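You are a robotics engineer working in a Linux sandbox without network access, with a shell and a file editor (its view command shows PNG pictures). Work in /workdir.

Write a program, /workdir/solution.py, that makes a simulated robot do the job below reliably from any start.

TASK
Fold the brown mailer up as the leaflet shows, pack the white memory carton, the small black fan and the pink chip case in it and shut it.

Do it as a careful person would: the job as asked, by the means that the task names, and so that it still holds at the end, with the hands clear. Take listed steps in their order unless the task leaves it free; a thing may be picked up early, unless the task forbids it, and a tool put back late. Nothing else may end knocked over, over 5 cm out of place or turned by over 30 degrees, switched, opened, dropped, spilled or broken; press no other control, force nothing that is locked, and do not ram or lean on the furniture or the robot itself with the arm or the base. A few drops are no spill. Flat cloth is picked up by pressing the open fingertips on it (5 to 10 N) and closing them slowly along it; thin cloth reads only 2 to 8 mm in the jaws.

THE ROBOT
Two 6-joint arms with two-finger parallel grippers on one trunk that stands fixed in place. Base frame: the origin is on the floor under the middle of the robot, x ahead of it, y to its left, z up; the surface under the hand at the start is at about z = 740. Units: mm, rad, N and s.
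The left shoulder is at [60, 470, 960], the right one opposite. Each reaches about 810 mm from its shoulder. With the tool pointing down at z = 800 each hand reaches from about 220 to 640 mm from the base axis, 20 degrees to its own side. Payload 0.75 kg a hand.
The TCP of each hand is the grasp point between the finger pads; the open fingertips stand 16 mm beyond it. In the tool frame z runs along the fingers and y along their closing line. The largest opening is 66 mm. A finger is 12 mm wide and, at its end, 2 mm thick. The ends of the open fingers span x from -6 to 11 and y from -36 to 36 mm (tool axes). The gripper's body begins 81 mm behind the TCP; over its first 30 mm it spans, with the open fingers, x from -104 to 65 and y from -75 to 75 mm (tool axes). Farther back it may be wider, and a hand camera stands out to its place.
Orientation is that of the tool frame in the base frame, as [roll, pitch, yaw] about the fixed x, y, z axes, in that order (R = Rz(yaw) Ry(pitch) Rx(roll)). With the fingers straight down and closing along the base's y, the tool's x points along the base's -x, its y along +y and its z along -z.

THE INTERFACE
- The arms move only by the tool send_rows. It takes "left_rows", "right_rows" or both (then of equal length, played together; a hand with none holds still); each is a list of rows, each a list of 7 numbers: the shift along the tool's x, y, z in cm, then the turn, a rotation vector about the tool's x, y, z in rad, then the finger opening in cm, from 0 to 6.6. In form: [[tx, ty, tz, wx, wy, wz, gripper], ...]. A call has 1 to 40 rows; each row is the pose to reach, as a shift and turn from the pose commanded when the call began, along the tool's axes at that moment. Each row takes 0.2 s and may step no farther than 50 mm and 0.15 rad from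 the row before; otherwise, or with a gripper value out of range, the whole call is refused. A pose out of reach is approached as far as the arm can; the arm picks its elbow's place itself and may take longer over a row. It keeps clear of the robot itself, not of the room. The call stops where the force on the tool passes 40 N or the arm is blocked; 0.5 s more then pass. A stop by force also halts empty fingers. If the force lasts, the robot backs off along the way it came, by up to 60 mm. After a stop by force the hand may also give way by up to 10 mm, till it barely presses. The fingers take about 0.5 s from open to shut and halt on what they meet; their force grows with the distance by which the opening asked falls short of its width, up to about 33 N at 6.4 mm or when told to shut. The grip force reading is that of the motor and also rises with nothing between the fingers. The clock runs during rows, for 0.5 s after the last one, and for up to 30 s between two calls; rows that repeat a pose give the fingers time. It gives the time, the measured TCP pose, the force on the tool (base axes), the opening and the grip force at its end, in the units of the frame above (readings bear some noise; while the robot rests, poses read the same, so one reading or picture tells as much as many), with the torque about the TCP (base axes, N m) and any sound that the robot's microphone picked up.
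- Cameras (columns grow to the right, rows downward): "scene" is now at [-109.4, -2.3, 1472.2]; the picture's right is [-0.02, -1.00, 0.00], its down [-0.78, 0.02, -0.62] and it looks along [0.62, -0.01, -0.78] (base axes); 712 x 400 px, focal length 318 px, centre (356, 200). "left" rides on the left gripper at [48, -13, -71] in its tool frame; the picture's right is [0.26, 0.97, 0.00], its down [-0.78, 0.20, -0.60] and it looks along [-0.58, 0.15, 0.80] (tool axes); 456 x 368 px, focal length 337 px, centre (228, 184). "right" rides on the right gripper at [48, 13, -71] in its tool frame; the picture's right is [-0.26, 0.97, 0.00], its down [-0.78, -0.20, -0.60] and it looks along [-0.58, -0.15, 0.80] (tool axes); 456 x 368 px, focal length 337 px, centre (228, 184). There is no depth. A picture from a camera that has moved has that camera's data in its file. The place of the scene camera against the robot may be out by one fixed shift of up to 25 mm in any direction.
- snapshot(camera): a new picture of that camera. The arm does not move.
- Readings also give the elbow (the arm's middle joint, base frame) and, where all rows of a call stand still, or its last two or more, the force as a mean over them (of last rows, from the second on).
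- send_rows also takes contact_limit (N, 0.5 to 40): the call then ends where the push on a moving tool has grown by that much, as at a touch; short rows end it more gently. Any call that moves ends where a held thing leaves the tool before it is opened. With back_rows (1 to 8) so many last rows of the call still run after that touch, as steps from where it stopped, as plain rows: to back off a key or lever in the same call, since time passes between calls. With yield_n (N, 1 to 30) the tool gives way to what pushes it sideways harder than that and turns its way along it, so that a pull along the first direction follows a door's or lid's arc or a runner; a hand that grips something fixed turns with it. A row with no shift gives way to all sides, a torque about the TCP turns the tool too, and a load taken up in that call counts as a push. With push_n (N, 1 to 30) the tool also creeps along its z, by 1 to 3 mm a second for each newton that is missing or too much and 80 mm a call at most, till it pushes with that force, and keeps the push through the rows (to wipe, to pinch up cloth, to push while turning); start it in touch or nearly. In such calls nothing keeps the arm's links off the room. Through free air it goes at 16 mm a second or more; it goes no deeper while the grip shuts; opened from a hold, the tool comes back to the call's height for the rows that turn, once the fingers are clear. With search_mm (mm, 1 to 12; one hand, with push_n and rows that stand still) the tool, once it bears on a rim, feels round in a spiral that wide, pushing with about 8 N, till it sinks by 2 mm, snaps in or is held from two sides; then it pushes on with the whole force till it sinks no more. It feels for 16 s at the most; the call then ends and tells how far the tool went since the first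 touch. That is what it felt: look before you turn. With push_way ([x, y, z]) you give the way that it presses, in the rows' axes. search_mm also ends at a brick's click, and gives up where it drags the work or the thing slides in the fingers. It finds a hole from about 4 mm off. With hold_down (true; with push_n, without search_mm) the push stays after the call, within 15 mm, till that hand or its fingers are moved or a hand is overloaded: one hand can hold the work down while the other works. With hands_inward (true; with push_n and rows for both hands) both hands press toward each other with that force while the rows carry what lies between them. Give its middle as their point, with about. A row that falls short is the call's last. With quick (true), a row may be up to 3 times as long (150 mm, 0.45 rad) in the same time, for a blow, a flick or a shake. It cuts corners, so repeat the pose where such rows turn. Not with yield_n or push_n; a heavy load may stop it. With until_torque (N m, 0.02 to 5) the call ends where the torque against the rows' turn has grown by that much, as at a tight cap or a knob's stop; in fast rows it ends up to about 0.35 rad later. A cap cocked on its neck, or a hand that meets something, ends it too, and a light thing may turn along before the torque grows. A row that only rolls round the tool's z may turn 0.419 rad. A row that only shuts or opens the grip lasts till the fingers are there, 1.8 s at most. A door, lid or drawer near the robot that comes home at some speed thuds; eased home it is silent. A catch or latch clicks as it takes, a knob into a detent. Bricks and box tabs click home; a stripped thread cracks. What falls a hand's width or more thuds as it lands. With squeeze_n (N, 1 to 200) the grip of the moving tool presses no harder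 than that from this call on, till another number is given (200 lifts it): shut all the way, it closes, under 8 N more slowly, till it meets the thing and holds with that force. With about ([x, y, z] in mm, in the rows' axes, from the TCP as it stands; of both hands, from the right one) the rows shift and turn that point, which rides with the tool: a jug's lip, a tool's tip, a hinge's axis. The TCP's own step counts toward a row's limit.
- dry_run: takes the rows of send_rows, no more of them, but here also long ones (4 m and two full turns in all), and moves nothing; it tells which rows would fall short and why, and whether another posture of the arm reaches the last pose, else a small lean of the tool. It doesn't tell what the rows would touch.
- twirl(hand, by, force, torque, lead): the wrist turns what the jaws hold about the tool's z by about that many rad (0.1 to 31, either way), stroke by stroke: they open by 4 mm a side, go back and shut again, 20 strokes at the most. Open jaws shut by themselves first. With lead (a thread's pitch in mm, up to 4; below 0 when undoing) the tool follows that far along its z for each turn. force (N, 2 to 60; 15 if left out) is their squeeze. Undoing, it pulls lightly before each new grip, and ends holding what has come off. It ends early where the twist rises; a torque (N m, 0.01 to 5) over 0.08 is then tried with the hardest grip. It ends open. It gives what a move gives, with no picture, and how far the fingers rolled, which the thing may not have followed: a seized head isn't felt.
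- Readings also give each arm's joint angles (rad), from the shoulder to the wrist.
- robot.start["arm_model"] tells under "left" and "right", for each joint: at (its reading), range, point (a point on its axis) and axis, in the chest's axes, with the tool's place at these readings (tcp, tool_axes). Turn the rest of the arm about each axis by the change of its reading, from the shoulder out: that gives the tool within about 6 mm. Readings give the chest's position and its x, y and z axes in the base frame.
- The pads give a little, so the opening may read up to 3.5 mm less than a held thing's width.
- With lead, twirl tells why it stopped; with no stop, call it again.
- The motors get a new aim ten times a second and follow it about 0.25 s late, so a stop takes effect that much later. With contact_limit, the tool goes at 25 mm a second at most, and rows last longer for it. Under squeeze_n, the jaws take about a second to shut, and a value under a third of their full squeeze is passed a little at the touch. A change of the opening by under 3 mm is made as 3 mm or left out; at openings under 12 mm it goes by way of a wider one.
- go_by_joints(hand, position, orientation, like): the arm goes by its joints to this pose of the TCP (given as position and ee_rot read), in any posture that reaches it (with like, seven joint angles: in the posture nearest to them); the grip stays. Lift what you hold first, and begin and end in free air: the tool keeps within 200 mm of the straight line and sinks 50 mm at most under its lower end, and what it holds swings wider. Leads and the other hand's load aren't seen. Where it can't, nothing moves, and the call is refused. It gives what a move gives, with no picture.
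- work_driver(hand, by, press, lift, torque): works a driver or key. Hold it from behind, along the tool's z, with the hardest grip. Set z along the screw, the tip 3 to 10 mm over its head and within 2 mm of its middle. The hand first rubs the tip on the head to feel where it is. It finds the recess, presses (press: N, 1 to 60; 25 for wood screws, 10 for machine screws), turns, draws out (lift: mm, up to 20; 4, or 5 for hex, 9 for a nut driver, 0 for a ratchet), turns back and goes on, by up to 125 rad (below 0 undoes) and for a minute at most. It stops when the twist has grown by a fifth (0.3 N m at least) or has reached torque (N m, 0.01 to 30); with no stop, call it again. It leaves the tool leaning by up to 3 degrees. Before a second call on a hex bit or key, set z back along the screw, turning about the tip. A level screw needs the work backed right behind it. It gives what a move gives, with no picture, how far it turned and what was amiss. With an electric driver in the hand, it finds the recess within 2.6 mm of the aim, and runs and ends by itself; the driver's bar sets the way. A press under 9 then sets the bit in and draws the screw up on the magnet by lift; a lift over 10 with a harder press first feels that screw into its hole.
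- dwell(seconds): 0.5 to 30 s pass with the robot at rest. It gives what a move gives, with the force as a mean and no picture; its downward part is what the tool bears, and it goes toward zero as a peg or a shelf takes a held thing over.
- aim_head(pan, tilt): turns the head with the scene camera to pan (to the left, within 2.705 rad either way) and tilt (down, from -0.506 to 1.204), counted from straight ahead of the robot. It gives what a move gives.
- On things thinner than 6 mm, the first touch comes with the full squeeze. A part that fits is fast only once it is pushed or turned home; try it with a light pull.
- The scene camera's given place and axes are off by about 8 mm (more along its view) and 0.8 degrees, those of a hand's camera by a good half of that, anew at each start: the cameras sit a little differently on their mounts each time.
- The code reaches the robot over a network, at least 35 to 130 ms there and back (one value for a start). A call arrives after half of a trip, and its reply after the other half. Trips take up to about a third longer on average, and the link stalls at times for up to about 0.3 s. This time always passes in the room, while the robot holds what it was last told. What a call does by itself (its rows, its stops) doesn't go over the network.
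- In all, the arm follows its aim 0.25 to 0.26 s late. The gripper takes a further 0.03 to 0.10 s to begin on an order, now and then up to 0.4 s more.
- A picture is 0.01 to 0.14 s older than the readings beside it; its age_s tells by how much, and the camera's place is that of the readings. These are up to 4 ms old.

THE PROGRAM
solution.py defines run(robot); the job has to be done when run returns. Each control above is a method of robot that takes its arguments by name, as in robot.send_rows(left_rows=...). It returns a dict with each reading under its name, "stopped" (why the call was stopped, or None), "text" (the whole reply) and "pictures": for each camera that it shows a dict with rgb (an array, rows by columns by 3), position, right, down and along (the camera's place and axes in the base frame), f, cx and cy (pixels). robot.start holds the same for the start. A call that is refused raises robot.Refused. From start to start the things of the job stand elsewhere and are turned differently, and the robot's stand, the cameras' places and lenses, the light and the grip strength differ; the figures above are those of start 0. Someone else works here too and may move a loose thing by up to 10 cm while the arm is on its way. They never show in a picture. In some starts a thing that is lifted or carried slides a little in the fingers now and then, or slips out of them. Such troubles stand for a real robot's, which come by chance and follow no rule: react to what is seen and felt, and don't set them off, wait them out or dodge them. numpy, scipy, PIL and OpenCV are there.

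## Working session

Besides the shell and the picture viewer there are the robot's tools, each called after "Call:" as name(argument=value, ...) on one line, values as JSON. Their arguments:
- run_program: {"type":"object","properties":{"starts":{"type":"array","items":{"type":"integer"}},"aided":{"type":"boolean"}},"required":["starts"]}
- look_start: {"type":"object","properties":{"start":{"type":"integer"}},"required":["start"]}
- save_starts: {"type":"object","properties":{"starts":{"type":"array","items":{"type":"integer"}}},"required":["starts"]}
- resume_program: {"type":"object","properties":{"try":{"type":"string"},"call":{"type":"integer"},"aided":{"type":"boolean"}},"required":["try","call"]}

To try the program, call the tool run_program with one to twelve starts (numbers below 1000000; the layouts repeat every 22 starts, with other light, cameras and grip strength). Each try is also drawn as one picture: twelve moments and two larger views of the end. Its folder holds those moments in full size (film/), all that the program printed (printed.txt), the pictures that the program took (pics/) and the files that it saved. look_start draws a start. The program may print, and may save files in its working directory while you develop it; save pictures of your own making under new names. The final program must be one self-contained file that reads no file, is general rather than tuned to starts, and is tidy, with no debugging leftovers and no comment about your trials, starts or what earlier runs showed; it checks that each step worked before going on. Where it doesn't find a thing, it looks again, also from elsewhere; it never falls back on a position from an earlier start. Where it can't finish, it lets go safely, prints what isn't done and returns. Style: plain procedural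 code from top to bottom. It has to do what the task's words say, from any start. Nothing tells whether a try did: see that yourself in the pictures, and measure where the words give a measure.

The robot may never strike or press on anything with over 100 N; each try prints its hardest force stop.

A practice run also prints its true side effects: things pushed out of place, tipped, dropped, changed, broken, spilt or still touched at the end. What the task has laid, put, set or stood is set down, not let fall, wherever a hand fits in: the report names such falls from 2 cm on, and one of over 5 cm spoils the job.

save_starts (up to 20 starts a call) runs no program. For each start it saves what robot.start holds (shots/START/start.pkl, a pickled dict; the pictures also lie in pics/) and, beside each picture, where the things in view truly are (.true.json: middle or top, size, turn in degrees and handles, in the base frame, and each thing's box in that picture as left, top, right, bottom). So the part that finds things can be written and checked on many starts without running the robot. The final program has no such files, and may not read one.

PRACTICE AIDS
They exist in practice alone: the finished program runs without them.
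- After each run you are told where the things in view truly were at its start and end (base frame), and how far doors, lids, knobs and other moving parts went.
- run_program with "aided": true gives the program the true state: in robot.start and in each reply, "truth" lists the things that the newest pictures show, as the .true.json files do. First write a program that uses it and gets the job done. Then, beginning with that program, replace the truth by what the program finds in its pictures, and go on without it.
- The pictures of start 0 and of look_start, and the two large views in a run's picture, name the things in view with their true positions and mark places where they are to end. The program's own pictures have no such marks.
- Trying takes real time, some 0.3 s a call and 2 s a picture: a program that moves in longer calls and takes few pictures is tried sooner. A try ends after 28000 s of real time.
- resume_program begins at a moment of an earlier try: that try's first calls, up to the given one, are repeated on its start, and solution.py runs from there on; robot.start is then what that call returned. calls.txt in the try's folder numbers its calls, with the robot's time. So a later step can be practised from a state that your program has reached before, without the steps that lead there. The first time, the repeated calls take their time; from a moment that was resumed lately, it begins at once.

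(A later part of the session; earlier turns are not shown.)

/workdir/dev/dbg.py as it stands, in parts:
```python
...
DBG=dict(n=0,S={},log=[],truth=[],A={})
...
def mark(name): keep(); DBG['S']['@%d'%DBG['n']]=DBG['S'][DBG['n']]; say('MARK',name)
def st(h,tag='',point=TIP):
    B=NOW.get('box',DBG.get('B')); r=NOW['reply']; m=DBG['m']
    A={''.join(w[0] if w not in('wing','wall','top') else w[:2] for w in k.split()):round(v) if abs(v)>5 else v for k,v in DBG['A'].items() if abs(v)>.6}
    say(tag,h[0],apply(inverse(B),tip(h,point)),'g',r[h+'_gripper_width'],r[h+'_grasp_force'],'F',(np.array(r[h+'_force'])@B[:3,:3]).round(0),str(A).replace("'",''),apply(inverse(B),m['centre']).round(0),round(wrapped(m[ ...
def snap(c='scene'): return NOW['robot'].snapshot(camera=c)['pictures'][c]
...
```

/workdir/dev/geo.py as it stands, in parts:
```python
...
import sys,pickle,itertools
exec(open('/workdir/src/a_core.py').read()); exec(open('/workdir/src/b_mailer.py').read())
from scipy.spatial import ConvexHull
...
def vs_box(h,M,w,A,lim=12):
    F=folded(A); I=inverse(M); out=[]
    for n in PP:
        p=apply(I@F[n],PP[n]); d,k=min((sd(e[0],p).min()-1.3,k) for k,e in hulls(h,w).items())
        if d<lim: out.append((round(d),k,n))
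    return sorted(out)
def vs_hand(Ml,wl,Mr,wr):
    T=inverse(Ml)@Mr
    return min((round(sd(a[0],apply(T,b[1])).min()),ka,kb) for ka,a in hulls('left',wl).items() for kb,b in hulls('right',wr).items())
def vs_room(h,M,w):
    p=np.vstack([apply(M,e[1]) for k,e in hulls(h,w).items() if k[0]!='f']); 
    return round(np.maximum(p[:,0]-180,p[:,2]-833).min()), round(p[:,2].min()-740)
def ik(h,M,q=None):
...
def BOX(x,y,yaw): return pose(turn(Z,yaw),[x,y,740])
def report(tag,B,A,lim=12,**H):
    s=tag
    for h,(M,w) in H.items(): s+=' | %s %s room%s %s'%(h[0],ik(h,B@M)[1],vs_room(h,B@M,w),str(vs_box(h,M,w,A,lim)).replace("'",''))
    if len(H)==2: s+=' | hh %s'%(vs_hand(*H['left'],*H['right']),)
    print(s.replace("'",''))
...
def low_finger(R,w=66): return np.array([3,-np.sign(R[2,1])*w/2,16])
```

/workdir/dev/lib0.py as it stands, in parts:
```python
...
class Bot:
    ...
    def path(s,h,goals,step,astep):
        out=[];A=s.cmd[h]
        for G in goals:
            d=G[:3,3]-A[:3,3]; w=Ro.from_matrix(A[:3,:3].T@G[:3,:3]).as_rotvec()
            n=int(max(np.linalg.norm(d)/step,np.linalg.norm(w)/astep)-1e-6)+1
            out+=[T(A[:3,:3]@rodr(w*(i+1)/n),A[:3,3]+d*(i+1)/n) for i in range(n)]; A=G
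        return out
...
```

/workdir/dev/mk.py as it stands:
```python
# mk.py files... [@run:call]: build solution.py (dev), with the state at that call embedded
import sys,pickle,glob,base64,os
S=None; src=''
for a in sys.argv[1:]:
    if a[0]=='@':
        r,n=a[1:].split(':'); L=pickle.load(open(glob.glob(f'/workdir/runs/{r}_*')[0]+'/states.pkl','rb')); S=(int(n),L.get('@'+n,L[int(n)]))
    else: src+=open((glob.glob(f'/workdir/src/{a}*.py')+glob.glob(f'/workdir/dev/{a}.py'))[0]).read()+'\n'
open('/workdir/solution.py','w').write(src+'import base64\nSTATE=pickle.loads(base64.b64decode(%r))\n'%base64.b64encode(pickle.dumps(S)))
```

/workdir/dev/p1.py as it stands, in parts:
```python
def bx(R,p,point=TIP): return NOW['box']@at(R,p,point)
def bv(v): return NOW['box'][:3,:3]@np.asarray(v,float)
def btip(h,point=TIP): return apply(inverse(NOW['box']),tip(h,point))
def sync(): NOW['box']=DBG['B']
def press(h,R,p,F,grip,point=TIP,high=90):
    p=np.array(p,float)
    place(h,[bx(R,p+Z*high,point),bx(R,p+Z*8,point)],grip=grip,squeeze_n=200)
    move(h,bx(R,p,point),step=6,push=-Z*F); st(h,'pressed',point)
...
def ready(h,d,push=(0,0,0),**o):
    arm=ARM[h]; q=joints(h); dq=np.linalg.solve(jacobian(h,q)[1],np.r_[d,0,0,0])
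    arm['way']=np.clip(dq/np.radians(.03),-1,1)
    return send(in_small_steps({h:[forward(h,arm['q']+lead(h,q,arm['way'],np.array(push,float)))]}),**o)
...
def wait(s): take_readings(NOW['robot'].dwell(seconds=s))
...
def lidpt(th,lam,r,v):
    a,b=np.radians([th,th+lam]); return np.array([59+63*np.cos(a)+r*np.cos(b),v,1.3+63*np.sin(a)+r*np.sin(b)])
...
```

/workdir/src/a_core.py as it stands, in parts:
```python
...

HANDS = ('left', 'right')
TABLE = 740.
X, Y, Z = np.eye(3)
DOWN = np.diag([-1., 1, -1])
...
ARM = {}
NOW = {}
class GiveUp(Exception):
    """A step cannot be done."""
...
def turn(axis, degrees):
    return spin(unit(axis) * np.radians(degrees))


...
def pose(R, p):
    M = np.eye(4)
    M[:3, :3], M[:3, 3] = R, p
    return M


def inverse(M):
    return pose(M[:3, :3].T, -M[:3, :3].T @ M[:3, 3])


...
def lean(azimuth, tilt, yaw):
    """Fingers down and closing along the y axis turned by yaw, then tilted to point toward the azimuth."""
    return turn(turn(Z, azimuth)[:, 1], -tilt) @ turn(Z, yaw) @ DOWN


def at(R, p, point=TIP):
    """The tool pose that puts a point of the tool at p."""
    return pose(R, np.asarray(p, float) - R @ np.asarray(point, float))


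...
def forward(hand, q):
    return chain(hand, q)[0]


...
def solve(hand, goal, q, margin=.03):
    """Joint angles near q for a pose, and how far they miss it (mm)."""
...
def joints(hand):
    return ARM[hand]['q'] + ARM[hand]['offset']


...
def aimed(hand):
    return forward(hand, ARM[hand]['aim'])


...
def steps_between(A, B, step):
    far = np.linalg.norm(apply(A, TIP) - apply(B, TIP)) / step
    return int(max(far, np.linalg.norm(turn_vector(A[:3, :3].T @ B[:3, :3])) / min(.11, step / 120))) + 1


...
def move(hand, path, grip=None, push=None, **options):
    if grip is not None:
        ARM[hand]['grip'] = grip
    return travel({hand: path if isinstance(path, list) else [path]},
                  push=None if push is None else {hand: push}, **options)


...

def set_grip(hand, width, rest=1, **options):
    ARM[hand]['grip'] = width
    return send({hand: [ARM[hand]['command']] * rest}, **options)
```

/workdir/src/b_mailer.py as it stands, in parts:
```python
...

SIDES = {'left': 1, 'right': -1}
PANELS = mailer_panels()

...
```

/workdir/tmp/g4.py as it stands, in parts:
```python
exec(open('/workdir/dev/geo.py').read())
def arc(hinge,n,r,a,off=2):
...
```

```bash
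cd /workdir && cat > dev/e12.py <<'E'
def main(robot):
    sync(); h='left'; r=86
    def P(a):
        ab=np.interp(a,[10,60,110,150],[90,78,78,90]); lag=np.interp(a,[10,80,105,130],[0,11,11,3])
        return bx(lean(180,90-ab+lag,90),lidpt(a,ab-a,r,48))
    move(h,[P(a) for a in range(20,96,15)]+[P(104)],step=12,push=bv([-3,0,0])); st(h,104)
    move(h,P(120),step=12,push=bv([-3,0,-4])); st(h,120)
    R=lean(55,30,55); move('right',[bx(R,[-28,-30,15]),bx(R,[-70,-110,70])]); st(h,'free')
    move(h,[P(a) for a in (135,145,155)],step=10,push=-Z*6); st(h,155)
    wait(10); st(h,'dwelt')
    R=lean(180,15,90); move(h,[P(a) for a in (140,120)]+[bx(R,lidpt(90,-15,r,48))],step=15); st(h,'back'); sync()
    G=pose(turn(Z,-24),[382,120,740]); move(h,G@inverse(NOW['box'])@aimed(h),step=15); NOW['box']=G; st(h,'carried'); mark('carried')
    set_grip(h,66,rest=2); st(h,'open'); p=btip(h); R=lean(0,0,90)
    move(h,[bx(lean(180,8,90),p+[10,0,50]),bx(R,[p[0]-20,48,250]),bx(R,[-100,60,200])]); st(h,'off'); sync(); mark('off'); snap()
E
python3 dev/mk.py a_ b_ dbg p1 e12 @040:31
cat > tmp/g5.py <<'E'
exec(open('/workdir/dev/geo.py').read())
B=BOX(382,120,-24); A={'back':83,'lid':-25}
for nm,H in (('open',(at(lean(80,35,80),[0,-70,2.6]),66)),('open2',(at(lean(90,35,90),[10,-55,2.6]),66)),('open3',(at(lean(90,35,-90),[10,-40,2.6]),66)),('shut',(at(lean(80,30,170),[10,-60,2.6]),0))):
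  for v in (25,50):
    for a,t in ((0,4),(20,30)):
        R=lean(0,t,90); r=63
        report('%s v%d a%d'%(nm,v,a),B,dict(A,front=a),left=(at(R,[-59-r*np.cos(np.radians(a)),v,r*np.sin(np.radians(a))],low_finger(R,40)),40),right=H)
E
python3 tmp/g5.py
```

```text
open v25 a0 | l ok q2:0.76 room(34, 60) [(-1, f+, front)] | r ok q2:0.41 room(60, 30) [(-2, f-, base), (8, f-, right outer), (9, body, right wing), (9, cf-, back), (9, cf-, lid), (10, cf-, right back ear)] | hh (33, cube, f+)
open v25 a20 | l miss121 room(1, 63) [(-1, f+, front)] | r ok q2:0.41 room(60, 30) [(-2, f-, base), (8, f-, right outer), (9, body, right wing), (9, cf-, back), (9, cf-, lid), (10, cf-, right back ear)] | hh (45, cube, body)
open v50 a0 | l ok q2:0.78 room(44, 60) [(-1, f+, front)] | r ok q2:0.41 room(60, 30) [(-2, f-, base), (8, f-, right outer), (9, body, right wing), (9, cf-, back), (9, cf-, lid), (10, cf-, right back ear)] | hh (54, cube, f+)
open v50 a20 | l miss141 room(7, 63) [(-1, f+, front)] | r ok q2:0.41 room(60, 30) [(-2, f-, base), (8, f-, right outer), (9, body, right wing), (9, cf-, back), (9, cf-, lid), (10, cf-, right back ear)] | hh (63, body, hous)
open2 v25 a0 | l ok q2:0.76 room(34, 60) [(-1, f+, front)] | r ok q2:0.36 room(83, 30) [(-9, body, right wing), (-4, cf-, back), (-4, cf-, right back ear), (-3, cf-, lid), (-2, f-, base)] | hh (28, body, hous)
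open2 v25 a20 | l miss121 room(1, 63) [(-1, f+, front)] | r ok q2:0.36 room(83, 30) [(-9, body, right wing), (-4, cf-, back), (-4, cf-, right back ear), (-3, cf-, lid), (-2, f-, base)] | hh (44, cube, body)
open2 v50 a0 | l ok q2:0.78 room(44, 60) [(-1, f+, front)] | r ok q2:0.36 room(83, 30) [(-9, body, right wing), (-4, cf-, back), (-4, cf-, right back ear), (-3, cf-, lid), (-2, f-, base)] | hh (48, cube, f+)
open2 v50 a20 | l miss141 room(7, 63) [(-1, f+, front)] | r ok q2:0.36 room(83, 30) [(-9, body, right wing), (-4, cf-, back), (-4, cf-, right back ear), (-3, cf-, lid), (-2, f-, base)] | hh (53, body, hous)
open3 v25 a0 | l ok q2:0.76 room(34, 60) [(-1, f+, front)] | r ok q6:0.25 room(83, 22) [(-11, body, right wing), (-5, cf+, back), (-5, cf+, right back ear), (-4, body, lid), (-1, f+, base)] | hh (33, cube, cf-)
open3 v25 a20 | l miss121 room(1, 63) [(-1, f+, front)] | r ok q6:0.25 room(83, 22) [(-11, body, right wing), (-5, cf+, back), (-5, cf+, right back ear), (-4, body, lid), (-1, f+, base)] | hh (42, cube, body)
open3 v50 a0 | l ok q2:0.78 room(44, 60) [(-1, f+, front)] | r ok q6:0.25 room(83, 22) [(-11, body, right wing), (-5, cf+, back), (-5, cf+, right back ear), (-4, body, lid), (-1, f+, base)] | hh (41, cube, f-)
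open3 v50 a20 | l miss141 room(7, 63) [(-1, f+, front)] | r ok q6:0.25 room(83, 22) [(-11, body, right wing), (-5, cf+, back), (-5, cf+, right back ear), (-4, body, lid), (-1, f+, base)] | hh (62, cube, cf-)
shut v25 a0 | l ok q2:0.76 room(34, 60) [(-1, f+, front)] | r ok q2:0.36 room(41, 44) [(-1, f+, base), (3, cube, right back ear), (6, cube, right wing), (9, cube, back)] | hh (31, cube, hous)
shut v25 a20 | l miss121 room(1, 63) [(-1, f+, front)] | r ok q2:0.36 room(41, 44) [(-1, f+, base), (3, cube, right back ear), (6, cube, right wing), (9, cube, back)] | hh (31, cube, hous)
shut v50 a0 | l ok q2:0.78 room(44, 60) [(-1, f+, front)] | r ok q2:0.36 room(41, 44) [(-1, f+, base), (3, cube, right back ear), (6, cube, right wing), (9, cube, back)] | hh (52, f-, body)
shut v50 a20 | l miss141 room(7, 63) [(-1, f+, front)] | r ok q2:0.36 room(41, 44) [(-1, f+, base), (3, cube, right back ear), (6, cube, right wing), (9, cube, back)] | hh (56, cube, hous)
```

Call:
resume_program(try="040_start6", call=31, aided=true)

```text
start 6: the program ran to its end; ended at 77 s after 8 calls; force stops 0; side effects: mailer flap is still touched; picture: runs/042_start6/film.png
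truly, at the start (base frame, mm): brown mailer middle [341.0, 49.0, 741.0], turned -77.0 degrees; white memory carton middle [401.0, -261.0, 756.0], turned -85.0 degrees; brown mailer inside top [345.0, 50.0, 743.0], turned -77.0 degrees; small black fan middle [316.0, -269.0, 756.0], turned -81.0 degrees; pink chip case middle [482.0, -254.0, 756.0], turned -90.0 degrees; brown mailer front wall middle [253.0, 29.0, 741.0], turned to 0.0 degrees (shut 90.0, open 0.0); brown mailer left front ear middle [227.0, 148.0, 741.0], turned to -0.0 degrees (shut 90.0, open 0.0); brown mailer left outer wall middle [312.0, 176.0, 741.0], turned to -0.0 degrees (shut 90.0, open 0.0); brown mailer right front ear middle [280.0, -89.0, 741.0], turned to -0.0 degrees (shut 90.0, open 0.0); order board middle [401.0, -261.0, 744.0], turned -85.0 degrees; brown mailer back wall middle [429.0, 69.0, 741.0], turned to -0.0 degrees (shut 90.0, open 0.0); brown mailer right outer wall middle [369.0, -78.0, 741.0], turned to -0.0 degrees (shut 90.0, open 0.0); brown mailer left wall top middle [305.0, 210.0, 741.0], turned to 0.0 degrees (shut 90.0, open 0.0); brown mailer left back ear middle [401.0, 187.0, 741.0], turned to 0.0 degrees (shut 90.0, open 0.0); brown mailer right wall top middle [377.0, -112.0, 741.0], turned to 0.0 degrees (shut 90.0, open 0.0); brown mailer left inner wall middle [297.0, 243.0, 741.0], turned to 0.0 degrees (shut 90.0, open 0.0)
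truly, at the end (base frame, mm): brown mailer middle [375.0, 120.0, 741.0], turned -113.0 degrees; white memory carton middle [401.0, -261.0, 756.0], turned -85.0 degrees; brown mailer inside top [379.0, 118.0, 743.0], turned -113.0 degrees; small black fan middle [316.0, -269.0, 756.0], turned -81.0 degrees; pink chip case middle [482.0, -254.0, 756.0], turned -90.0 degrees; brown mailer left lid wing middle [492.0, 191.0, 858.0], turned to 1.2 degrees (shut 90.0, open 0.0); brown mailer lid middle [449.0, 89.0, 857.0], turned to -26.3 degrees (shut 90.0, open 0.0); brown mailer tuck flap middle [482.0, 76.0, 934.0], turned to -1.4 degrees (shut 90.0, open 0.0); brown mailer right inner wall middle [299.0, -64.0, 742.0], turned to -0.0 degrees (shut 90.0, open 0.0); brown mailer right wall top middle [312.0, -32.0, 742.0], turned to 0.0 degrees (shut 90.0, open 0.0); brown mailer right outer wall middle [325.0, 0.0, 742.0], turned to 0.0 degrees (shut 90.0, open 0.0); brown mailer right back ear middle [382.0, -14.0, 772.0], turned to -1.0 degrees (shut 90.0, open 0.0); brown mailer right lid wing middle [407.0, -13.0, 858.0], turned to -0.0 degrees (shut 90.0, open 0.0); brown mailer back wall middle [429.0, 98.0, 773.0], turned to 92.2 degrees (shut 90.0, open 0.0); brown mailer left back ear middle [476.0, 209.0, 772.0], turned to -1.0 degrees (shut 90.0, open 0.0); brown mailer right front ear middle [246.0, 43.0, 742.0], turned to 0.0 degrees (shut 90.0, open 0.0)
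truly, parts that move: brown mailer front wall turns from 90 (shut) to 0 (open) degrees: 0 at the start, 0 to 0 on the way, 0 at the end; brown mailer left front ear turns from 90 (shut) to 0 (open) degrees: -0 at the start, -0 to -0 on the way, 0 at the end; brown mailer left outer wall turns from 90 (shut) to 0 (open) degrees: -0 at the start, -0 to 0.2 on the way, 0.2 at the end; brown mailer right front ear turns from 90 (shut) to 0 (open) degrees: -0 at the start, -0 to -0 on the way, 0 at the end; brown mailer back wall turns from 90 (shut) to 0 (open) degrees: -0 at the start, -0 to 142.3 on the way, 92.2 at the end; brown mailer right outer wall turns from 90 (shut) to 0 (open) degrees: -0 at the start, -0 to -0 on the way, 0 at the end; brown mailer left wall top turns from 90 (shut) to 0 (open) degrees: 0 at the start, 0 to 0 on the way, 0 at the end; brown mailer left back ear turns from 90 (shut) to 0 (open) degrees: 0 at the start, -13.1 to 0 on the way, -1 at the end
GIVEUP a place is out of reach of the left hand
```

```bash
cd /workdir && ./o
```

```text
/workdir/runs/042_start6
32 104 l [ 66.1  50.1 150.3] g 3.0 30.8 F [10. -5. -2.] {tf: -2.4, llwi: 1.3, l: -28, bwa: 103} [0. 0. 1.] 0 0
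33 120 l [ 42.6  50.2 145. ] g 2.2 31.3 F [ 8. -6.  6.] {tf: -1.5, llwi: 1.3, l: -40, bwa: 120} [0. 0. 1.] 0 0
34 free l [ 41.6  49.4 145.2] g 2.2 30.7 F [ 8. -7.  4.] {tf: -1.5, llwi: 1.3, l: -40, bwa: 120} [-3. -0.  1.] 0 0
35 155 l [  9.5  49.1 132.3] g 1.9 30.4 F [ 2.  0. 16.] {tf: -1.5, llwi: 1.3, l: -51, rbe: -6, bwa: 140, lbe: -6} [-3. -0.  1.] 0 0
36 dwelt l [  7.4  48.8 130.1] g 1.9 30.8 F [ 1.  0. 12.] {tf: -1.5, llwi: 1.2, l: -53, rbe: -13, lbe: -13, bwa: 142} [-3. -0.  1.] 0 0
37 back l [ 82.   48.4 151.5] g 1.9 31.3 F [-7.  8.  2.] {tf: -1.5, llwi: 1.2, l: -13, rbe: -1.0, bwa: 88, lbe: -1.0} [-3. -1.  2.] 0 0
38 carried l [ 83.8  50.6 148.3] g 1.9 31.5 F [ 2. -0.  1.] {tf: -1.5, llwi: 1.2, l: -5, rbe: -1.0, bwa: 81, lbe: -1.0} [-4. -3.  3.] 1 0
38 MARK carried
39 open l [ 83.8  51.9 137.5] g 65.9 0.1 F [ 7. -2.  3.] {llwi: 1.2, l: -25, tf: -1.4, rbe: -1.0, bwa: 92, lbe: -1.0} [-6. -3.  1.] 1 0
39 GIVEUP a place is out of reach of the left hand
```

```bash
cd /workdir && cat > tmp/g5.py <<'E'
exec(open('/workdir/dev/geo.py').read())
np.set_printoptions(precision=2)
print(ARM['left']['range'].T, ARM['left']['points'],ARM['left']['axes'],ARM['left']['zero'],sep='\n')
B=BOX(382,120,-24)
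for v in (25,60):
  q=None
  for a,t in ((0,4),(5,10),(10,15),(15,20),(20,25),(25,30),(30,35)):
        R=lean(0,t,90); r=63
        M=B@at(R,[-59-r*np.cos(np.radians(a)),v,r*np.sin(np.radians(a))],low_finger(R,40)); q,s=ik('left',M,q); print(v,a,t,q,s,vs_room('left',M,40))
for p in ([94,48,200],[64,48,250],[-100,60,200]):
    print(p,ik('left',B@at(lean(0,0,90),p)))
E
python3 tmp/g5.py
```

```text
[[-3.05 -1.82  0.03 -3.05 -1.83 -3.05]
 [ 3.05  1.22  3.11  3.05  2.2   3.05]]
[[  60.   470.   912. ]
 [  60.   470.   960. ]
 [ 147.3  307.4 1203.9]
 [ 240.6  133.6 1236.8]
 [ 287.3   46.6 1253.2]
 [ 286.6   47.6 1148.5]]
[array([ 0.,  0., -1.]), array([0.88, 0.47, 0.  ]), array([0.88, 0.47, 0.  ]), array([-0.47,  0.87, -0.16]), array([ 0.88,  0.47, -0.  ]), array([ 0.01, -0.01,  1.  ])]
[1.08 0.45 0.95 0.   1.75 1.08]
25 0 4 [ 0.88  0.46  2.08 -0.06  0.55  2.09] ok q2:0.76 (34, 60)
25 5 10 [ 0.91  0.41  2.16 -0.2   0.43  2.24] ok q2:0.82 (24, 62)
25 10 15 [ 0.94  0.37  2.22 -0.38  0.35  2.44] ok q6:0.62 (17, 64)
25 15 20 [ 0.97  0.33  2.27 -0.66  0.29  2.74] ok q6:0.32 (12, 66)
25 20 25 [ 1.    0.31  2.33 -1.05  0.27  3.02] miss24 (7, 67)
25 25 30 [ 1.03  0.29  2.37 -1.45  0.29  3.02] miss107 (3, 68)
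25 30 35 [ 1.06  0.28  2.42 -1.76  0.35  3.02] miss172 (0, 68)
60 0 4 [ 0.79  0.43  2.13 -0.05  0.51  1.99] ok q2:0.79 (48, 60)
60 5 10 [ 0.82  0.38  2.22 -0.17  0.39  2.13] ok q2:0.85 (36, 62)
60 10 15 [ 0.84  0.34  2.28 -0.36  0.31  2.32] ok q6:0.73 (28, 64)
60 15 20 [ 0.87  0.3   2.34 -0.68  0.24  2.66] ok q6:0.39 (22, 66)
60 20 25 [ 0.89  0.27  2.39 -1.18  0.21  3.02] miss30 (17, 67)
60 25 30 [ 0.92  0.26  2.44 -1.67  0.24  3.02] miss131 (13, 68)
60 30 35 [ 0.95  0.25  2.49 -1.99  0.32  3.02] miss201 (9, 68)
[94, 48, 200] (array([0.67, 0.75, 0.76, 0.  , 1.63, 1.82]), 'ok q2:0.47')
[64, 48, 250] (array([0.69, 0.61, 0.84, 0.  , 1.69, 1.84]), 'ok q5:0.51')
[-100, 60, 200] (array([0.78, 0.06, 1.86, 0.  , 1.23, 1.93]), 'ok q5:0.97')
```

```bash
cd /workdir && cat >> dev/geo.py <<'E'
def track(h,Ms):
    """best continuous IK along poses: (worst miss, min limit margin, min |q5|)"""
    best=None
    for b in (0,1.5,-1.5):
        q=ARM[h]['q']+[0,.4,0,0,0,b]; q=solve(h,Ms[0],q)[0]; miss=0; mg=9; s=9; lo,hi=ARM[h]['range'].T
        for M in Ms:
            q,m=solve(h,M,q); miss=max(miss,m); mg=min(mg,np.minimum(q-lo,hi-q).min()); s=min(s,abs(q[4]))
        r=(round(miss),round(mg,2),round(s,2))
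        if best is None or (r[0],-r[1])<(best[0],-best[1]): best=r
    return best
E
cat > tmp/g5.py <<'E'
exec(open('/workdir/dev/geo.py').read())
def fp(v,hy,az=0):
    o=[]
    for a,t,r in ((0,4,63),(5,16,63),(10,29,63),(20,32,63),(45,32,55),(90,25,52),(145,20,52)):
        R=lean(az,t,hy); o.append((a,at(R,[-59-r*np.cos(np.radians(a)),v,r*np.sin(np.radians(a))],low_finger(R,36))))
    return o
for h,g,v,hy,H in (('left','right',45,-90,at(lean(80,35,80),[0,-70,2.6])),('right','left',-45,90,at(lean(-80,35,-80),[0,70,2.6])),('right','left',-45,-90,at(lean(-80,35,-80),[0,70,2.6])),('right','left',-30,-90,at(lean(-80,30,-80),[0,55,2.6]))):
    P=fp(v,hy); print(h,v,hy,[ (a,(vs_hand(M,36,H,66) if h=='left' else vs_hand(H,66,M,36))[0]) for a,M in P],vs_box(g,H,66,{'back':90,'lid':-25}),vs_box(h,P[-1][1],36,{'back':90,'lid':-25,'front':145}))
    if v==-30: continue
    for x in (385,420):
      for y in (120,205):
        for yaw in ((-40,-24,-10) if h=='left' else (0,20,40)):
            B=BOX(x,y,yaw); print(' ',x,y,yaw,track(h,[B@M for a,M in P]),'plate',min(vs_room(h,B@M,36)[0] for a,M in P),'hold',track(g,[B@H]),vs_room(g,B@H,66))
E
python3 tmp/g5.py
```

```text
left 45 -90 [(0, 18), (5, 21), (10, 36), (20, 37), (45, 35), (90, 22), (145, -13)] [(-2, 'f-', 'base'), (1, 'body', 'right wing'), (3, 'cf-', 'back'), (3, 'cf-', 'lid'), (4, 'cf-', 'right back ear'), (8, 'f-', 'right outer')] [(-2, 'f-', 'front')]
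  385 120 -40 (0, np.float64(0.65), np.float64(0.07)) plate 20 hold (0, np.float64(0.37), np.float64(0.42)) (41, 30)
  385 120 -24 (0, np.float64(0.68), np.float64(0.27)) plate -2 hold (0, np.float64(0.4), np.float64(0.24)) (63, 30)
  385 120 -10 (0, np.float64(0.74), np.float64(0.42)) plate -14 hold (0, np.float64(0.39), np.float64(0.29)) (91, 30)
  385 205 -40 (286, np.float64(0.03), np.float64(0.15)) plate 20 hold (0, np.float64(0.09), np.float64(0.7)) (41, 30)
  385 205 -24 (0, np.float64(0.44), np.float64(0.15)) plate -2 hold (0, np.float64(0.16), np.float64(0.52)) (63, 30)
  385 205 -10 (0, np.float64(0.51), np.float64(0.26)) plate -14 hold (0, np.float64(0.15), np.float64(0.52)) (91, 30)
  420 120 -40 (0, np.float64(0.67), np.float64(0.01)) plate 45 hold (0, np.float64(0.33), np.float64(0.42)) (71, 30)
  420 120 -24 (0, np.float64(0.69), np.float64(0.22)) plate 28 hold (0, np.float64(0.36), np.float64(0.28)) (98, 30)
  420 120 -10 (0, np.float64(0.69), np.float64(0.41)) plate 9 hold (0, np.float64(0.33), np.float64(0.37)) (126, 30)
  420 205 -40 (242, np.float64(0.03), np.float64(0.16)) plate 45 hold (8, np.float64(0.03), np.float64(0.75)) (71, 30)
  420 205 -24 (0, np.float64(0.46), np.float64(0.16)) plate 28 hold (0, np.float64(0.09), np.float64(0.58)) (98, 30)
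  420 205 -10 (0, np.float64(0.59), np.float64(0.27)) plate 9 hold (0, np.float64(0.06), np.float64(0.62)) (126, 30)
right -45 90 [(0, 13), (5, 29), (10, 53), (20, 53), (45, 36), (90, 31), (145, -16)] [(-1, 'f+', 'base'), (1, 'body', 'left wing'), (3, 'cf+', 'back'), (3, 'cf+', 'lid'), (4, 'cf+', 'left back ear'), (8, 'f+', 'left outer')] [(-2, 'f+', 'front')]
  385 120 0 (33, np.float64(0.03), np.float64(1.11)) plate -17 hold (0, np.float64(0.68), np.float64(0.48)) (115, 30)
  385 120 20 (0, np.float64(0.1), np.float64(0.72)) plate -6 hold (0, np.float64(0.75), np.float64(0.3)) (70, 30)
  385 120 40 (0, np.float64(0.1), np.float64(0.4)) plate 20 hold (0, np.float64(0.77), np.float64(0.27)) (41, 30)
  385 205 0 (161, np.float64(0.11), np.float64(1.32)) plate -17 hold (0, np.float64(0.73), np.float64(0.56)) (115, 30)
  385 205 20 (169, np.float64(0.03), np.float64(0.99)) plate -6 hold (0, np.float64(0.66), np.float64(0.43)) (70, 30)
  385 205 40 (249, np.float64(0.03), np.float64(1.32)) plate 20 hold (0, np.float64(0.56), np.float64(0.41)) (41, 30)
  420 120 0 (146, np.float64(0.03), np.float64(1.11)) plate 6 hold (0, np.float64(0.63), np.float64(0.51)) (150, 30)
  420 120 20 (83, np.float64(0.03), np.float64(0.71)) plate 21 hold (0, np.float64(0.71), np.float64(0.28)) (105, 30)
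  420 120 40 (91, np.float64(0.03), np.float64(0.4)) plate 45 hold (0, np.float64(0.73), np.float64(0.21)) (71, 30)
  420 205 0 (181, np.float64(0.1), np.float64(1.33)) plate 6 hold (0, np.float64(0.68), np.float64(0.6)) (150, 30)
  420 205 20 (199, np.float64(0.03), np.float64(1.37)) plate 21 hold (0, np.float64(0.76), np.float64(0.41)) (105, 30)
  420 205 40 (170, np.float64(0.03), np.float64(0.65)) plate 45 hold (0, np.float64(0.66), np.float64(0.34)) (71, 30)
right -45 -90 [(0, 38), (5, 43), (10, 53), (20, 55), (45, 55), (90, 33), (145, 15)] [(-1, 'f+', 'base'), (1, 'body', 'left wing'), (3, 'cf+', 'back'), (3, 'cf+', 'lid'), (4, 'cf+', 'left back ear'), (8, 'f+', 'left outer')] [(-2, 'f-', 'front')]
  385 120 0 (40, np.float64(0.03), np.float64(1.09)) plate -17 hold (0, np.float64(0.68), np.float64(0.48)) (115, 30)
  385 120 20 (0, np.float64(0.04), np.float64(0.7)) plate -3 hold (0, np.float64(0.75), np.float64(0.3)) (70, 30)
  385 120 40 (0, np.float64(0.12), np.float64(0.39)) plate 40 hold (0, np.float64(0.77), np.float64(0.27)) (41, 30)
  385 205 0 (134, np.float64(0.03), np.float64(1.48)) plate -17 hold (0, np.float64(0.73), np.float64(0.56)) (115, 30)
  385 205 20 (136, np.float64(0.03), np.float64(0.97)) plate -3 hold (0, np.float64(0.66), np.float64(0.43)) (70, 30)
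  385 205 40 (249, np.float64(0.03), np.float64(1.32)) plate 40 hold (0, np.float64(0.56), np.float64(0.41)) (41, 30)
  420 120 0 (135, np.float64(0.03), np.float64(1.09)) plate 6 hold (0, np.float64(0.63), np.float64(0.51)) (150, 30)
  420 120 20 (41, np.float64(0.03), np.float64(0.69)) plate 26 hold (0, np.float64(0.71), np.float64(0.28)) (105, 30)
  420 120 40 (72, np.float64(0.03), np.float64(0.39)) plate 75 hold (0, np.float64(0.73), np.float64(0.21)) (71, 30)
  420 205 0 (147, np.float64(0.03), np.float64(1.47)) plate 6 hold (0, np.float64(0.68), np.float64(0.6)) (150, 30)
  420 205 20 (210, np.float64(0.03), np.float64(1.37)) plate 26 hold (0, np.float64(0.76), np.float64(0.41)) (105, 30)
  420 205 40 (247, np.float64(0.03), np.float64(1.29)) plate 75 hold (0, np.float64(0.66), np.float64(0.34)) (71, 30)
right -30 -90 [(0, 18), (5, 29), (10, 44), (20, 46), (45, 31), (90, 13), (145, -10)] [(-2, 'f-', 'base'), (0, 'body', 'left wing'), (2, 'body', 'lid'), (2, 'cf+', 'back'), (5, 'f+', 'left back ear')] [(-2, 'f-', 'front')]
```

```bash
cd /workdir && python3 - <<'E'
s=open('src/a_core.py').read()
s=s.replace('''def set_grip(hand''','''def posture_for(hand, path):
    """The joint angles at the first pose from which the arm follows the whole path best, and its miss (mm)."""
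    low, high = ARM[hand]['range'].T
    found = []
    for roll in (-1.5, 0, 1.5):
        first = solve(hand, path[0], np.r_[ARM[hand]['zero'][0], .5, 1.4, 0, 1.2, SIDES[hand] * .9 + roll])[0]
        q, miss, room = first, 0, 1
        for goal in path:
            q, error = solve(hand, goal, q)
            miss, room = max(miss, error), min(room, *(q - low), *(high - q))
        found.append((round(miss) - room, miss, first))
    _, miss, first = min(found, key=lambda entry: entry[0])
    return first, miss


def swing(hand, goal, ahead=(), grip=None, **options):
    """Go by the joints through free air, into the posture that suits the poses ahead."""
    arm = ARM[hand]
    q, miss = posture_for(hand, [goal, *ahead])
    if miss > 8:
        raise GiveUp('a place is out of reach of the %s hand' % hand)
    count = int(np.abs((q - arm['aim']) / [.07, .07, .09, .12, .12, .12]).max()) + 1
    return move(hand, [forward(hand, arm['aim'] + (q - arm['aim']) * (i + 1) / count) for i in range(count)],
                grip, step=40, **options)


def set_grip(hand''')
s=s.replace("HANDS = ('left', 'right')\n","HANDS = ('left', 'right')\nSIDES = {'left': 1, 'right': -1}\n")
s=s.replace("min(.11, step / 120)","min(.135, step / 120)")
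open('src/a_core.py','w').write(s)
s=open('src/b_mailer.py').read().replace("SIDES = {'left': 1, 'right': -1}\n","")
open('src/b_mailer.py','w').write(s)
E
cat > dev/e12.py <<'E'
def main(robot):
    sync(); h='left'; r=86
    def P(a):
        ab=np.interp(a,[10,60,110,150],[90,78,78,76]); lag=np.interp(a,[10,80,105,130],[0,11,11,8])
        return bx(lean(180,90-ab+lag,90),lidpt(a,ab-a,r,48))
    move(h,[P(a) for a in range(20,96,15)]+[P(104)],step=12,push=bv([-3,0,0])); st(h,104)
    move(h,P(120),step=12,push=bv([-3,0,-4])); st(h,120)
    R=lean(55,30,55); move('right',[bx(R,[-28,-30,15]),bx(R,[-70,-110,70]),bx(R,[-70,-170,130])]); st(h,'free')
    move(h,[P(a) for a in (135,145,153)],step=10,push=-Z*6); st(h,155)
    wait(10); st(h,'dwelt')
    R=lean(180,8,90); move(h,[P(a) for a in (140,120)]+[bx(R,lidpt(100,-20,r,48))],step=15); st(h,'back'); sync()
    G=pose(turn(Z,-22),[408,120,740]); move(h,G@inverse(NOW['box'])@aimed(h),step=15); NOW['box']=G; st(h,'carried'); mark('carried')
    set_grip(h,66,rest=2); st(h,'open'); p=btip(h); R=lean(0,0,90)
    move(h,[bx(R,p+[15,30,10]),bx(R,[p[0]+15,170,p[2]+10]),bx(R,[-60,200,170])]); st(h,'off'); sync(); mark('off'); snap()
E
python3 dev/mk.py a_ b_ dbg p1 e12 @040:31
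```

```text
(no output)
```

Call:
resume_program(try="040_start6", call=31, aided=true)

```text
start 6: the program ran to its end; ended at 81 s after 10 calls; force stops 0; side effects: none; picture: runs/043_start6/film.png
truly, at the start (base frame, mm): brown mailer middle [341.0, 49.0, 741.0], turned -77.0 degrees; white memory carton middle [401.0, -261.0, 756.0], turned -85.0 degrees; brown mailer inside top [345.0, 50.0, 743.0], turned -77.0 degrees; small black fan middle [316.0, -269.0, 756.0], turned -81.0 degrees; pink chip case middle [482.0, -254.0, 756.0], turned -90.0 degrees; brown mailer front wall middle [253.0, 29.0, 741.0], turned to 0.0 degrees (shut 90.0, open 0.0); brown mailer left front ear middle [227.0, 148.0, 741.0], turned to -0.0 degrees (shut 90.0, open 0.0); brown mailer left outer wall middle [312.0, 176.0, 741.0], turned to -0.0 degrees (shut 90.0, open 0.0); brown mailer right front ear middle [280.0, -89.0, 741.0], turned to -0.0 degrees (shut 90.0, open 0.0); order board middle [401.0, -261.0, 744.0], turned -85.0 degrees; brown mailer back wall middle [429.0, 69.0, 741.0], turned to -0.0 degrees (shut 90.0, open 0.0); brown mailer right outer wall middle [369.0, -78.0, 741.0], turned to -0.0 degrees (shut 90.0, open 0.0); brown mailer left wall top middle [305.0, 210.0, 741.0], turned to 0.0 degrees (shut 90.0, open 0.0); brown mailer left back ear middle [401.0, 187.0, 741.0], turned to 0.0 degrees (shut 90.0, open 0.0); brown mailer right wall top middle [377.0, -112.0, 741.0], turned to 0.0 degrees (shut 90.0, open 0.0); brown mailer left inner wall middle [297.0, 243.0, 741.0], turned to 0.0 degrees (shut 90.0, open 0.0)
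truly, at the end (base frame, mm): brown mailer middle [412.0, 120.0, 741.0], turned -110.0 degrees; white memory carton middle [401.0, -261.0, 756.0], turned -85.0 degrees; brown mailer inside top [416.0, 118.0, 743.0], turned -110.0 degrees; small black fan middle [316.0, -269.0, 756.0], turned -81.0 degrees; brown mailer right inner wall middle [345.0, -68.0, 742.0], turned to 0.0 degrees (shut 90.0, open 0.0); brown mailer right wall top middle [357.0, -35.0, 742.0], turned to 0.0 degrees (shut 90.0, open 0.0); brown mailer left inner wall middle [480.0, 307.0, 742.0], turned to -0.0 degrees (shut 90.0, open 0.0); brown mailer left wall top middle [468.0, 275.0, 742.0], turned to -0.0 degrees (shut 90.0, open 0.0); brown mailer left front ear middle [369.0, 264.0, 742.0], turned to 0.1 degrees (shut 90.0, open 0.0); brown mailer left outer wall middle [456.0, 242.0, 742.0], turned to 0.0 degrees (shut 90.0, open 0.0); brown mailer right outer wall middle [368.0, -3.0, 742.0], turned to 0.0 degrees (shut 90.0, open 0.0); order board middle [401.0, -261.0, 744.0], turned -85.0 degrees; brown mailer right back ear middle [437.0, -17.0, 770.0], turned to -12.0 degrees (shut 90.0, open 0.0); brown mailer right lid wing middle [482.0, -22.0, 842.0], turned to -0.0 degrees (shut 90.0, open 0.0); brown mailer left lid wing middle [556.0, 186.0, 842.0], turned to 1.2 degrees (shut 90.0, open 0.0); brown mailer left back ear middle [519.0, 210.0, 770.0], turned to -12.0 degrees (shut 90.0, open 0.0)
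truly, parts that move: brown mailer front wall turns from 90 (shut) to 0 (open) degrees: 0 at the start, 0 to 0 on the way, 0 at the end; brown mailer left front ear turns from 90 (shut) to 0 (open) degrees: -0 at the start, -0 to 0.1 on the way, 0.1 at the end; brown mailer left outer wall turns from 90 (shut) to 0 (open) degrees: -0 at the start, -0 to -0 on the way, 0 at the end; brown mailer right front ear turns from 90 (shut) to 0 (open) degrees: -0 at the start, -0 to -0 on the way, 0 at the end; brown mailer back wall turns from 90 (shut) to 0 (open) degrees: -0 at the start, -0 to 148 on the way, 101.9 at the end; brown mailer right outer wall turns from 90 (shut) to 0 (open) degrees: -0 at the start, -0 to -0 on the way, 0 at the end; brown mailer left wall top turns from 90 (shut) to 0 (open) degrees: 0 at the start, 0 to 0 on the way, -0 at the end; brown mailer left back ear turns from 90 (shut) to 0 (open) degrees: 0 at the start, -27.8 to 0 on the way, -12 at the end
```

```bash
cd /workdir && ./o
```

```text
/workdir/runs/043_start6
32 104 l [ 66.1  50.1 150.3] g 3.0 30.8 F [10. -5. -2.] {tf: -2.4, llwi: 1.3, l: -28, bwa: 103} [0. 0. 1.] 0 0
33 120 l [ 48.4  50.3 143. ] g 2.6 31.3 F [10. -8.  5.] {tf: -1.5, llwi: 1.3, l: -46, bwa: 121} [0. 0. 1.] 0 0
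34 free l [ 47.3  49.5 143.2] g 1.9 30.7 F [ 8. -7.  4.] {tf: -1.5, llwi: 1.3, l: -46, bwa: 117} [-11.  -0.   1.] 1 0
35 155 l [ 33.9  49.5 123.3] g 2.2 31.1 F [ 8. -1. 21.] {tf: -1.5, llwi: 1.3, l: -75, bwa: 142, lbe: -8, rbe: -8} [-11.  -0.   1.] 1 0
36 dwelt l [ 29.5  49.2 117.8] g 1.9 30.7 F [ 1.  5. 11.] {tf: -1.5, llwi: 1.2, l: -81, lbe: -28, bwa: 148, rbe: -28} [-11.  -0.   1.] 0 0
37 back l [ 62.2  47.9 151.2] g 2.2 30.5 F [  5. -11.   2.] {tf: -1.5, llwi: 1.2, l: -24, bwa: 102, lbe: -12, rbe: -12} [-0. -2.  1.] 1 0
38 carried l [ 64.5  48.  150.8] g 1.9 30.8 F [-16.   3.  -0.] {tf: -1.5, llwi: 1.2, l: -26, bwa: 107, lbe: -12, rbe: -12} [ 6. -2.  1.] 0 0
38 MARK carried
39 open l [ 65.8  52.1 149.4] g 65.9 0.1 F [-14.   3.  -2.] {llwi: 1.2, l: -32, bwa: 102, lbe: -12, rbe: -12} [ 6. -1.  2.] 0 0
40 off l [-61.2 202.9 166.6] g 65.9 0.1 F [ 9.  0. -0.] {rbe: -12, llwi: 1.2, lbe: -12} [4. 1. 1.] 2 0
40 MARK off
```

```bash
cd /workdir && cat > dev/e13.py <<'E'
def main(robot):
    sync(); h='left'; g='right'; v=45
    R=lean(80,35,80); swing(g,bx(R,[-15,-130,90]),grip=56)
    press(g,R,[-12,-70,2.6],20,56,high=40); sync()
    Rf=lambda a: lean(0,min(30,4+2.5*a),-90)
    R=Rf(0); t=low_finger(R)
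    swing(h,bx(R,[-125,v,130],t),[bx(Rf(20),[-120,v,20],t)]); st(h,'above',t); mark('above'); snap()
    press(h,R,[-124,v,0],1,66,t,high=40); ready(h,Z)
    set_grip(h,36,squeeze_n=5,rest=3); st(h,'closed',low_finger(R,ARM[h]['width'])); mark('closed')
    t=low_finger(R,36); z0=btip(h,t)[2]
    def P(a):
        r=np.interp(a,[0,20,45],[51,51,52]); c,s=turn(Z,a)[:2,0]; r0=np.interp(a,[0,20,45],[63,60,52])
        return bx(Rf(a),np.array([-59-r0*c,v,r0*s+z0])+(r0-r)*Rf(a)[:,1]*np.sign(Rf(a)[0,1]),t)
    for A in ((3,6),(9,12),(15,18),(22,26),(31,36),(42,48)):
        move(h,[P(a) for a in A],step=8,rest=0); st(h,A[-1],low_finger(Rf(A[-1]),ARM[h]['width']))
        if DBG['A']['front wall']<2: break
    mark('up'); snap()
E
python3 dev/mk.py a_ b_ dbg p1 e13 @043:40
```

```text
(no output)
```

Call:
resume_program(try="043_start6", call=40, aided=true)

```text
start 6: the program ran to its end; ended at 114 s after 19 calls; force stops 0; side effects: mailer is still touched; picture: runs/044_start6/film.png
truly, at the start (base frame, mm): brown mailer middle [341.0, 49.0, 741.0], turned -77.0 degrees; white memory carton middle [401.0, -261.0, 756.0], turned -85.0 degrees; brown mailer inside top [345.0, 50.0, 743.0], turned -77.0 degrees; small black fan middle [316.0, -269.0, 756.0], turned -81.0 degrees; pink chip case middle [482.0, -254.0, 756.0], turned -90.0 degrees; brown mailer front wall middle [253.0, 29.0, 741.0], turned to 0.0 degrees (shut 90.0, open 0.0); brown mailer left front ear middle [227.0, 148.0, 741.0], turned to -0.0 degrees (shut 90.0, open 0.0); brown mailer left outer wall middle [312.0, 176.0, 741.0], turned to -0.0 degrees (shut 90.0, open 0.0); brown mailer right front ear middle [280.0, -89.0, 741.0], turned to -0.0 degrees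 (shut 90.0, open 0.0); order board middle [401.0, -261.0, 744.0], turned -85.0 degrees; brown mailer back wall middle [429.0, 69.0, 741.0], turned to -0.0 degrees (shut 90.0, open 0.0); brown mailer right outer wall middle [369.0, -78.0, 741.0], turned to -0.0 degrees (shut 90.0, open 0.0); brown mailer left wall top middle [305.0, 210.0, 741.0], turned to 0.0 degrees (shut 90.0, open 0.0); brown mailer left back ear middle [401.0, 187.0, 741.0], turned to 0.0 degrees (shut 90.0, open 0.0); brown mailer right wall top middle [377.0, -112.0, 741.0], turned to 0.0 degrees (shut 90.0, open 0.0); brown mailer left inner wall middle [297.0, 243.0, 741.0], turned to 0.0 degrees (shut 90.0, open 0.0)
truly, at the end (base frame, mm): brown mailer middle [414.0, 119.0, 741.0], turned -111.0 degrees; white memory carton middle [401.0, -261.0, 756.0], turned -85.0 degrees; brown mailer inside top [418.0, 118.0, 743.0], turned -111.0 degrees; small black fan middle [316.0, -269.0, 756.0], turned -81.0 degrees; brown mailer right outer wall middle [369.0, -3.0, 742.0], turned to 0.1 degrees (shut 90.0, open 0.0); brown mailer front wall middle [330.0, 151.0, 742.0], turned to 0.2 degrees (shut 90.0, open 0.0); brown mailer right front ear middle [288.0, 37.0, 742.0], turned to 0.0 degrees (shut 90.0, open 0.0); brown mailer right wall top middle [356.0, -35.0, 742.0], turned to 0.0 degrees (shut 90.0, open 0.0); brown mailer back wall middle [475.0, 96.0, 773.0], turned to 79.4 degrees (shut 90.0, open 0.0); brown mailer right inner wall middle [344.0, -67.0, 742.0], turned to 0.0 degrees (shut 90.0, open 0.0); brown mailer left outer wall middle [460.0, 241.0, 742.0], turned to 0.0 degrees (shut 90.0, open 0.0); brown mailer right lid wing middle [484.0, -25.0, 841.0], turned to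 -0.0 degrees (shut 90.0, open 0.0); brown mailer left wall top middle [472.0, 273.0, 742.0], turned to -0.0 degrees (shut 90.0, open 0.0); brown mailer lid middle [522.0, 79.0, 840.0], turned to -39.7 degrees (shut 90.0, open 0.0); brown mailer left inner wall middle [484.0, 306.0, 742.0], turned to -0.0 degrees (shut 90.0, open 0.0); brown mailer left back ear middle [522.0, 207.0, 770.0], turned to -12.0 degrees (shut 90.0, open 0.0)
truly, parts that move: brown mailer front wall turns from 90 (shut) to 0 (open) degrees: 0 at the start, 0 to 5.6 on the way, 0.2 at the end; brown mailer left front ear turns from 90 (shut) to 0 (open) degrees: -0 at the start, -0 to 0.1 on the way, 0.1 at the end; brown mailer left outer wall turns from 90 (shut) to 0 (open) degrees: -0 at the start, -0 to -0 on the way, 0 at the end; brown mailer right front ear turns from 90 (shut) to 0 (open) degrees: -0 at the start, -0 to -0 on the way, 0 at the end; brown mailer back wall turns from 90 (shut) to 0 (open) degrees: -0 at the start, -0 to 148 on the way, 79.4 at the end; brown mailer right outer wall turns from 90 (shut) to 0 (open) degrees: -0 at the start, -0 to 0.1 on the way, 0.1 at the end; brown mailer left wall top turns from 90 (shut) to 0 (open) degrees: 0 at the start, 0 to 0 on the way, -0 at the end; brown mailer left back ear turns from 90 (shut) to 0 (open) degrees: 0 at the start, -27.8 to 0 on the way, -12 at the end
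```

```bash
cd /workdir && ./o
```

```text
/workdir/runs/044_start6
47 pressed r [-11.3 -72.6   6. ] g 55.9 0.1 F [-0. -7. 26.] {rbe: -12, bwa: 80, l: -39} [0. 0. 1.] 0 0
49 above l [-124.1   47.8  130.9] g 65.9 0.0 F [ 1. -0.  3.] {rbe: -12, bwa: 80, l: -39} [0. 0. 1.] 0 0
49 MARK above
54 pressed l [-123.4   45.3    0.2] g 65.9 0.0 F [-3.  1.  3.] {bwa: 80, l: -39} [0. 0. 1.] 0 0
56 closed l [-115.1   47.1    1.1] g 40.0 3.6 F [-1. -1. -3.] {bwa: 80, l: -40} [ 2. -0.  1.] 0 0
56 MARK closed
57 6 l [-114.2   47.3    6.3] g 36.3 2.6 F [ 3. -3. -6.] {fwa: 6, bwa: 79, l: -40} [ 2. -0.  1.] -1 0
58 12 l [-109.6   44.2   19. ] g 35.5 0.0 F [ 6. -3. -6.] {bwa: 79, l: -40} [ 2. -0.  1.] -1 0
58 MARK up
```

```bash
cd /workdir && cat > dev/e13.py <<'E'
def main(robot):
    h='left'; g='right'; v=45
    Rf=lambda a: lean(0,min(30,4+2.5*a),-90)
    R=Rf(0); t=low_finger(R)
    for sq in (5,7):
        sync()
        move(h,bx(R,[-130,v,30],t),grip=66,squeeze_n=200)
        press(h,R,[-124,v,0],1,66,t,high=20); ready(h,Z)
        set_grip(h,12,squeeze_n=sq,rest=3); st(h,'closed',low_finger(R,ARM[h]['width'])); mark('closed')
        w=ARM[h]['width']; t=low_finger(R,w); p0=btip(h,t); ARM[h]['aim']=solve(h,bx(R,p0,t),joints(h))[0]
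        def P(a):
            c,s=turn(Z,a)[:2,0]; r0=np.interp(a,[0,20,45],[-59-p0[0],55,50])
            return bx(Rf(a),np.array([-59-r0*c,v,r0*s+p0[2]]),t)
        for A in ((3,6),(9,12),(15,18),(22,26),(31,36),(42,48)):
            move(h,[P(a) for a in A],step=8,rest=0,push=bv(X*4)); st(h,A[-1],low_finger(Rf(A[-1]),ARM[h]['width']))
            if DBG['A']['front wall']<2: break
        else: break
    mark('up'); snap()
E
python3 dev/mk.py a_ b_ dbg p1 e13 @044:49
```

```text
(no output)
```

Call:
resume_program(try="044_start6", call=49, aided=true)

```text
start 6: the program ran to its end; ended at 130 s after 19 calls; force stops 0; side effects: mailer is still touched; picture: runs/045_start6/film.png
truly, at the start (base frame, mm): brown mailer middle [341.0, 49.0, 741.0], turned -77.0 degrees; white memory carton middle [401.0, -261.0, 756.0], turned -85.0 degrees; brown mailer inside top [345.0, 50.0, 743.0], turned -77.0 degrees; small black fan middle [316.0, -269.0, 756.0], turned -81.0 degrees; pink chip case middle [482.0, -254.0, 756.0], turned -90.0 degrees; brown mailer front wall middle [253.0, 29.0, 741.0], turned to 0.0 degrees (shut 90.0, open 0.0); brown mailer left front ear middle [227.0, 148.0, 741.0], turned to -0.0 degrees (shut 90.0, open 0.0); brown mailer left outer wall middle [312.0, 176.0, 741.0], turned to -0.0 degrees (shut 90.0, open 0.0); brown mailer right front ear middle [280.0, -89.0, 741.0], turned to -0.0 degrees (shut 90.0, open 0.0); order board middle [401.0, -261.0, 744.0], turned -85.0 degrees; brown mailer back wall middle [429.0, 69.0, 741.0], turned to -0.0 degrees (shut 90.0, open 0.0); brown mailer right outer wall middle [369.0, -78.0, 741.0], turned to -0.0 degrees (shut 90.0, open 0.0); brown mailer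 left wall top middle [305.0, 210.0, 741.0], turned to 0.0 degrees (shut 90.0, open 0.0); brown mailer left back ear middle [401.0, 187.0, 741.0], turned to 0.0 degrees (shut 90.0, open 0.0); brown mailer right wall top middle [377.0, -112.0, 741.0], turned to 0.0 degrees (shut 90.0, open 0.0); brown mailer left inner wall middle [297.0, 243.0, 741.0], turned to 0.0 degrees (shut 90.0, open 0.0)
truly, at the end (base frame, mm): brown mailer middle [417.0, 118.0, 741.0], turned -112.0 degrees; white memory carton middle [401.0, -261.0, 756.0], turned -85.0 degrees; brown mailer inside top [421.0, 116.0, 743.0], turned -112.0 degrees; small black fan middle [316.0, -269.0, 756.0], turned -81.0 degrees; brown mailer front wall middle [334.0, 152.0, 742.0], turned to 0.7 degrees (shut 90.0, open 0.0); brown mailer right outer wall middle [369.0, -3.0, 741.0], turned to 0.0 degrees (shut 90.0, open 0.0); brown mailer left front ear middle [380.0, 264.0, 742.0], turned to 0.2 degrees (shut 90.0, open 0.0); brown mailer right front ear middle [289.0, 39.0, 742.0], turned to 0.0 degrees (shut 90.0, open 0.0); brown mailer right wall top middle [356.0, -35.0, 742.0], turned to 0.0 degrees (shut 90.0, open 0.0); brown mailer back wall middle [478.0, 93.0, 773.0], turned to 78.3 degrees (shut 90.0, open 0.0); brown mailer right inner wall middle [343.0, -67.0, 742.0], turned to 0.0 degrees (shut 90.0, open 0.0); brown mailer left outer wall middle [466.0, 239.0, 742.0], turned to 0.3 degrees (shut 90.0, open 0.0); brown mailer right lid wing middle [485.0, -28.0, 839.0], turned to -0.0 degrees (shut 90.0, open 0.0); brown mailer left wall top middle [479.0, 271.0, 742.0], turned to -0.0 degrees (shut 90.0, open 0.0); brown mailer lid middle [526.0, 74.0, 839.0], turned to -40.3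 degrees (shut 90.0, open 0.0); brown mailer left inner wall middle [492.0, 303.0, 742.0], turned to -0.0 degrees (shut 90.0, open 0.0)
truly, parts that move: brown mailer front wall turns from 90 (shut) to 0 (open) degrees: 0 at the start, 0 to 3 on the way, 0.7 at the end; brown mailer left front ear turns from 90 (shut) to 0 (open) degrees: -0 at the start, -0 to 0.2 on the way, 0.2 at the end; brown mailer left outer wall turns from 90 (shut) to 0 (open) degrees: -0 at the start, -0 to 0.3 on the way, 0.3 at the end; brown mailer right front ear turns from 90 (shut) to 0 (open) degrees: -0 at the start, -0 to -0 on the way, 0 at the end; brown mailer back wall turns from 90 (shut) to 0 (open) degrees: -0 at the start, -0 to 80.4 on the way, 78.3 at the end; brown mailer right outer wall turns from 90 (shut) to 0 (open) degrees: -0 at the start, -0 to 0.1 on the way, 0 at the end; brown mailer left wall top turns from 90 (shut) to 0 (open) degrees: 0 at the start, 0 to 0 on the way, -0 at the end; brown mailer left back ear turns from 90 (shut) to 0 (open) degrees: 0 at the start, -12 to 0 on the way, -12 at the end
```

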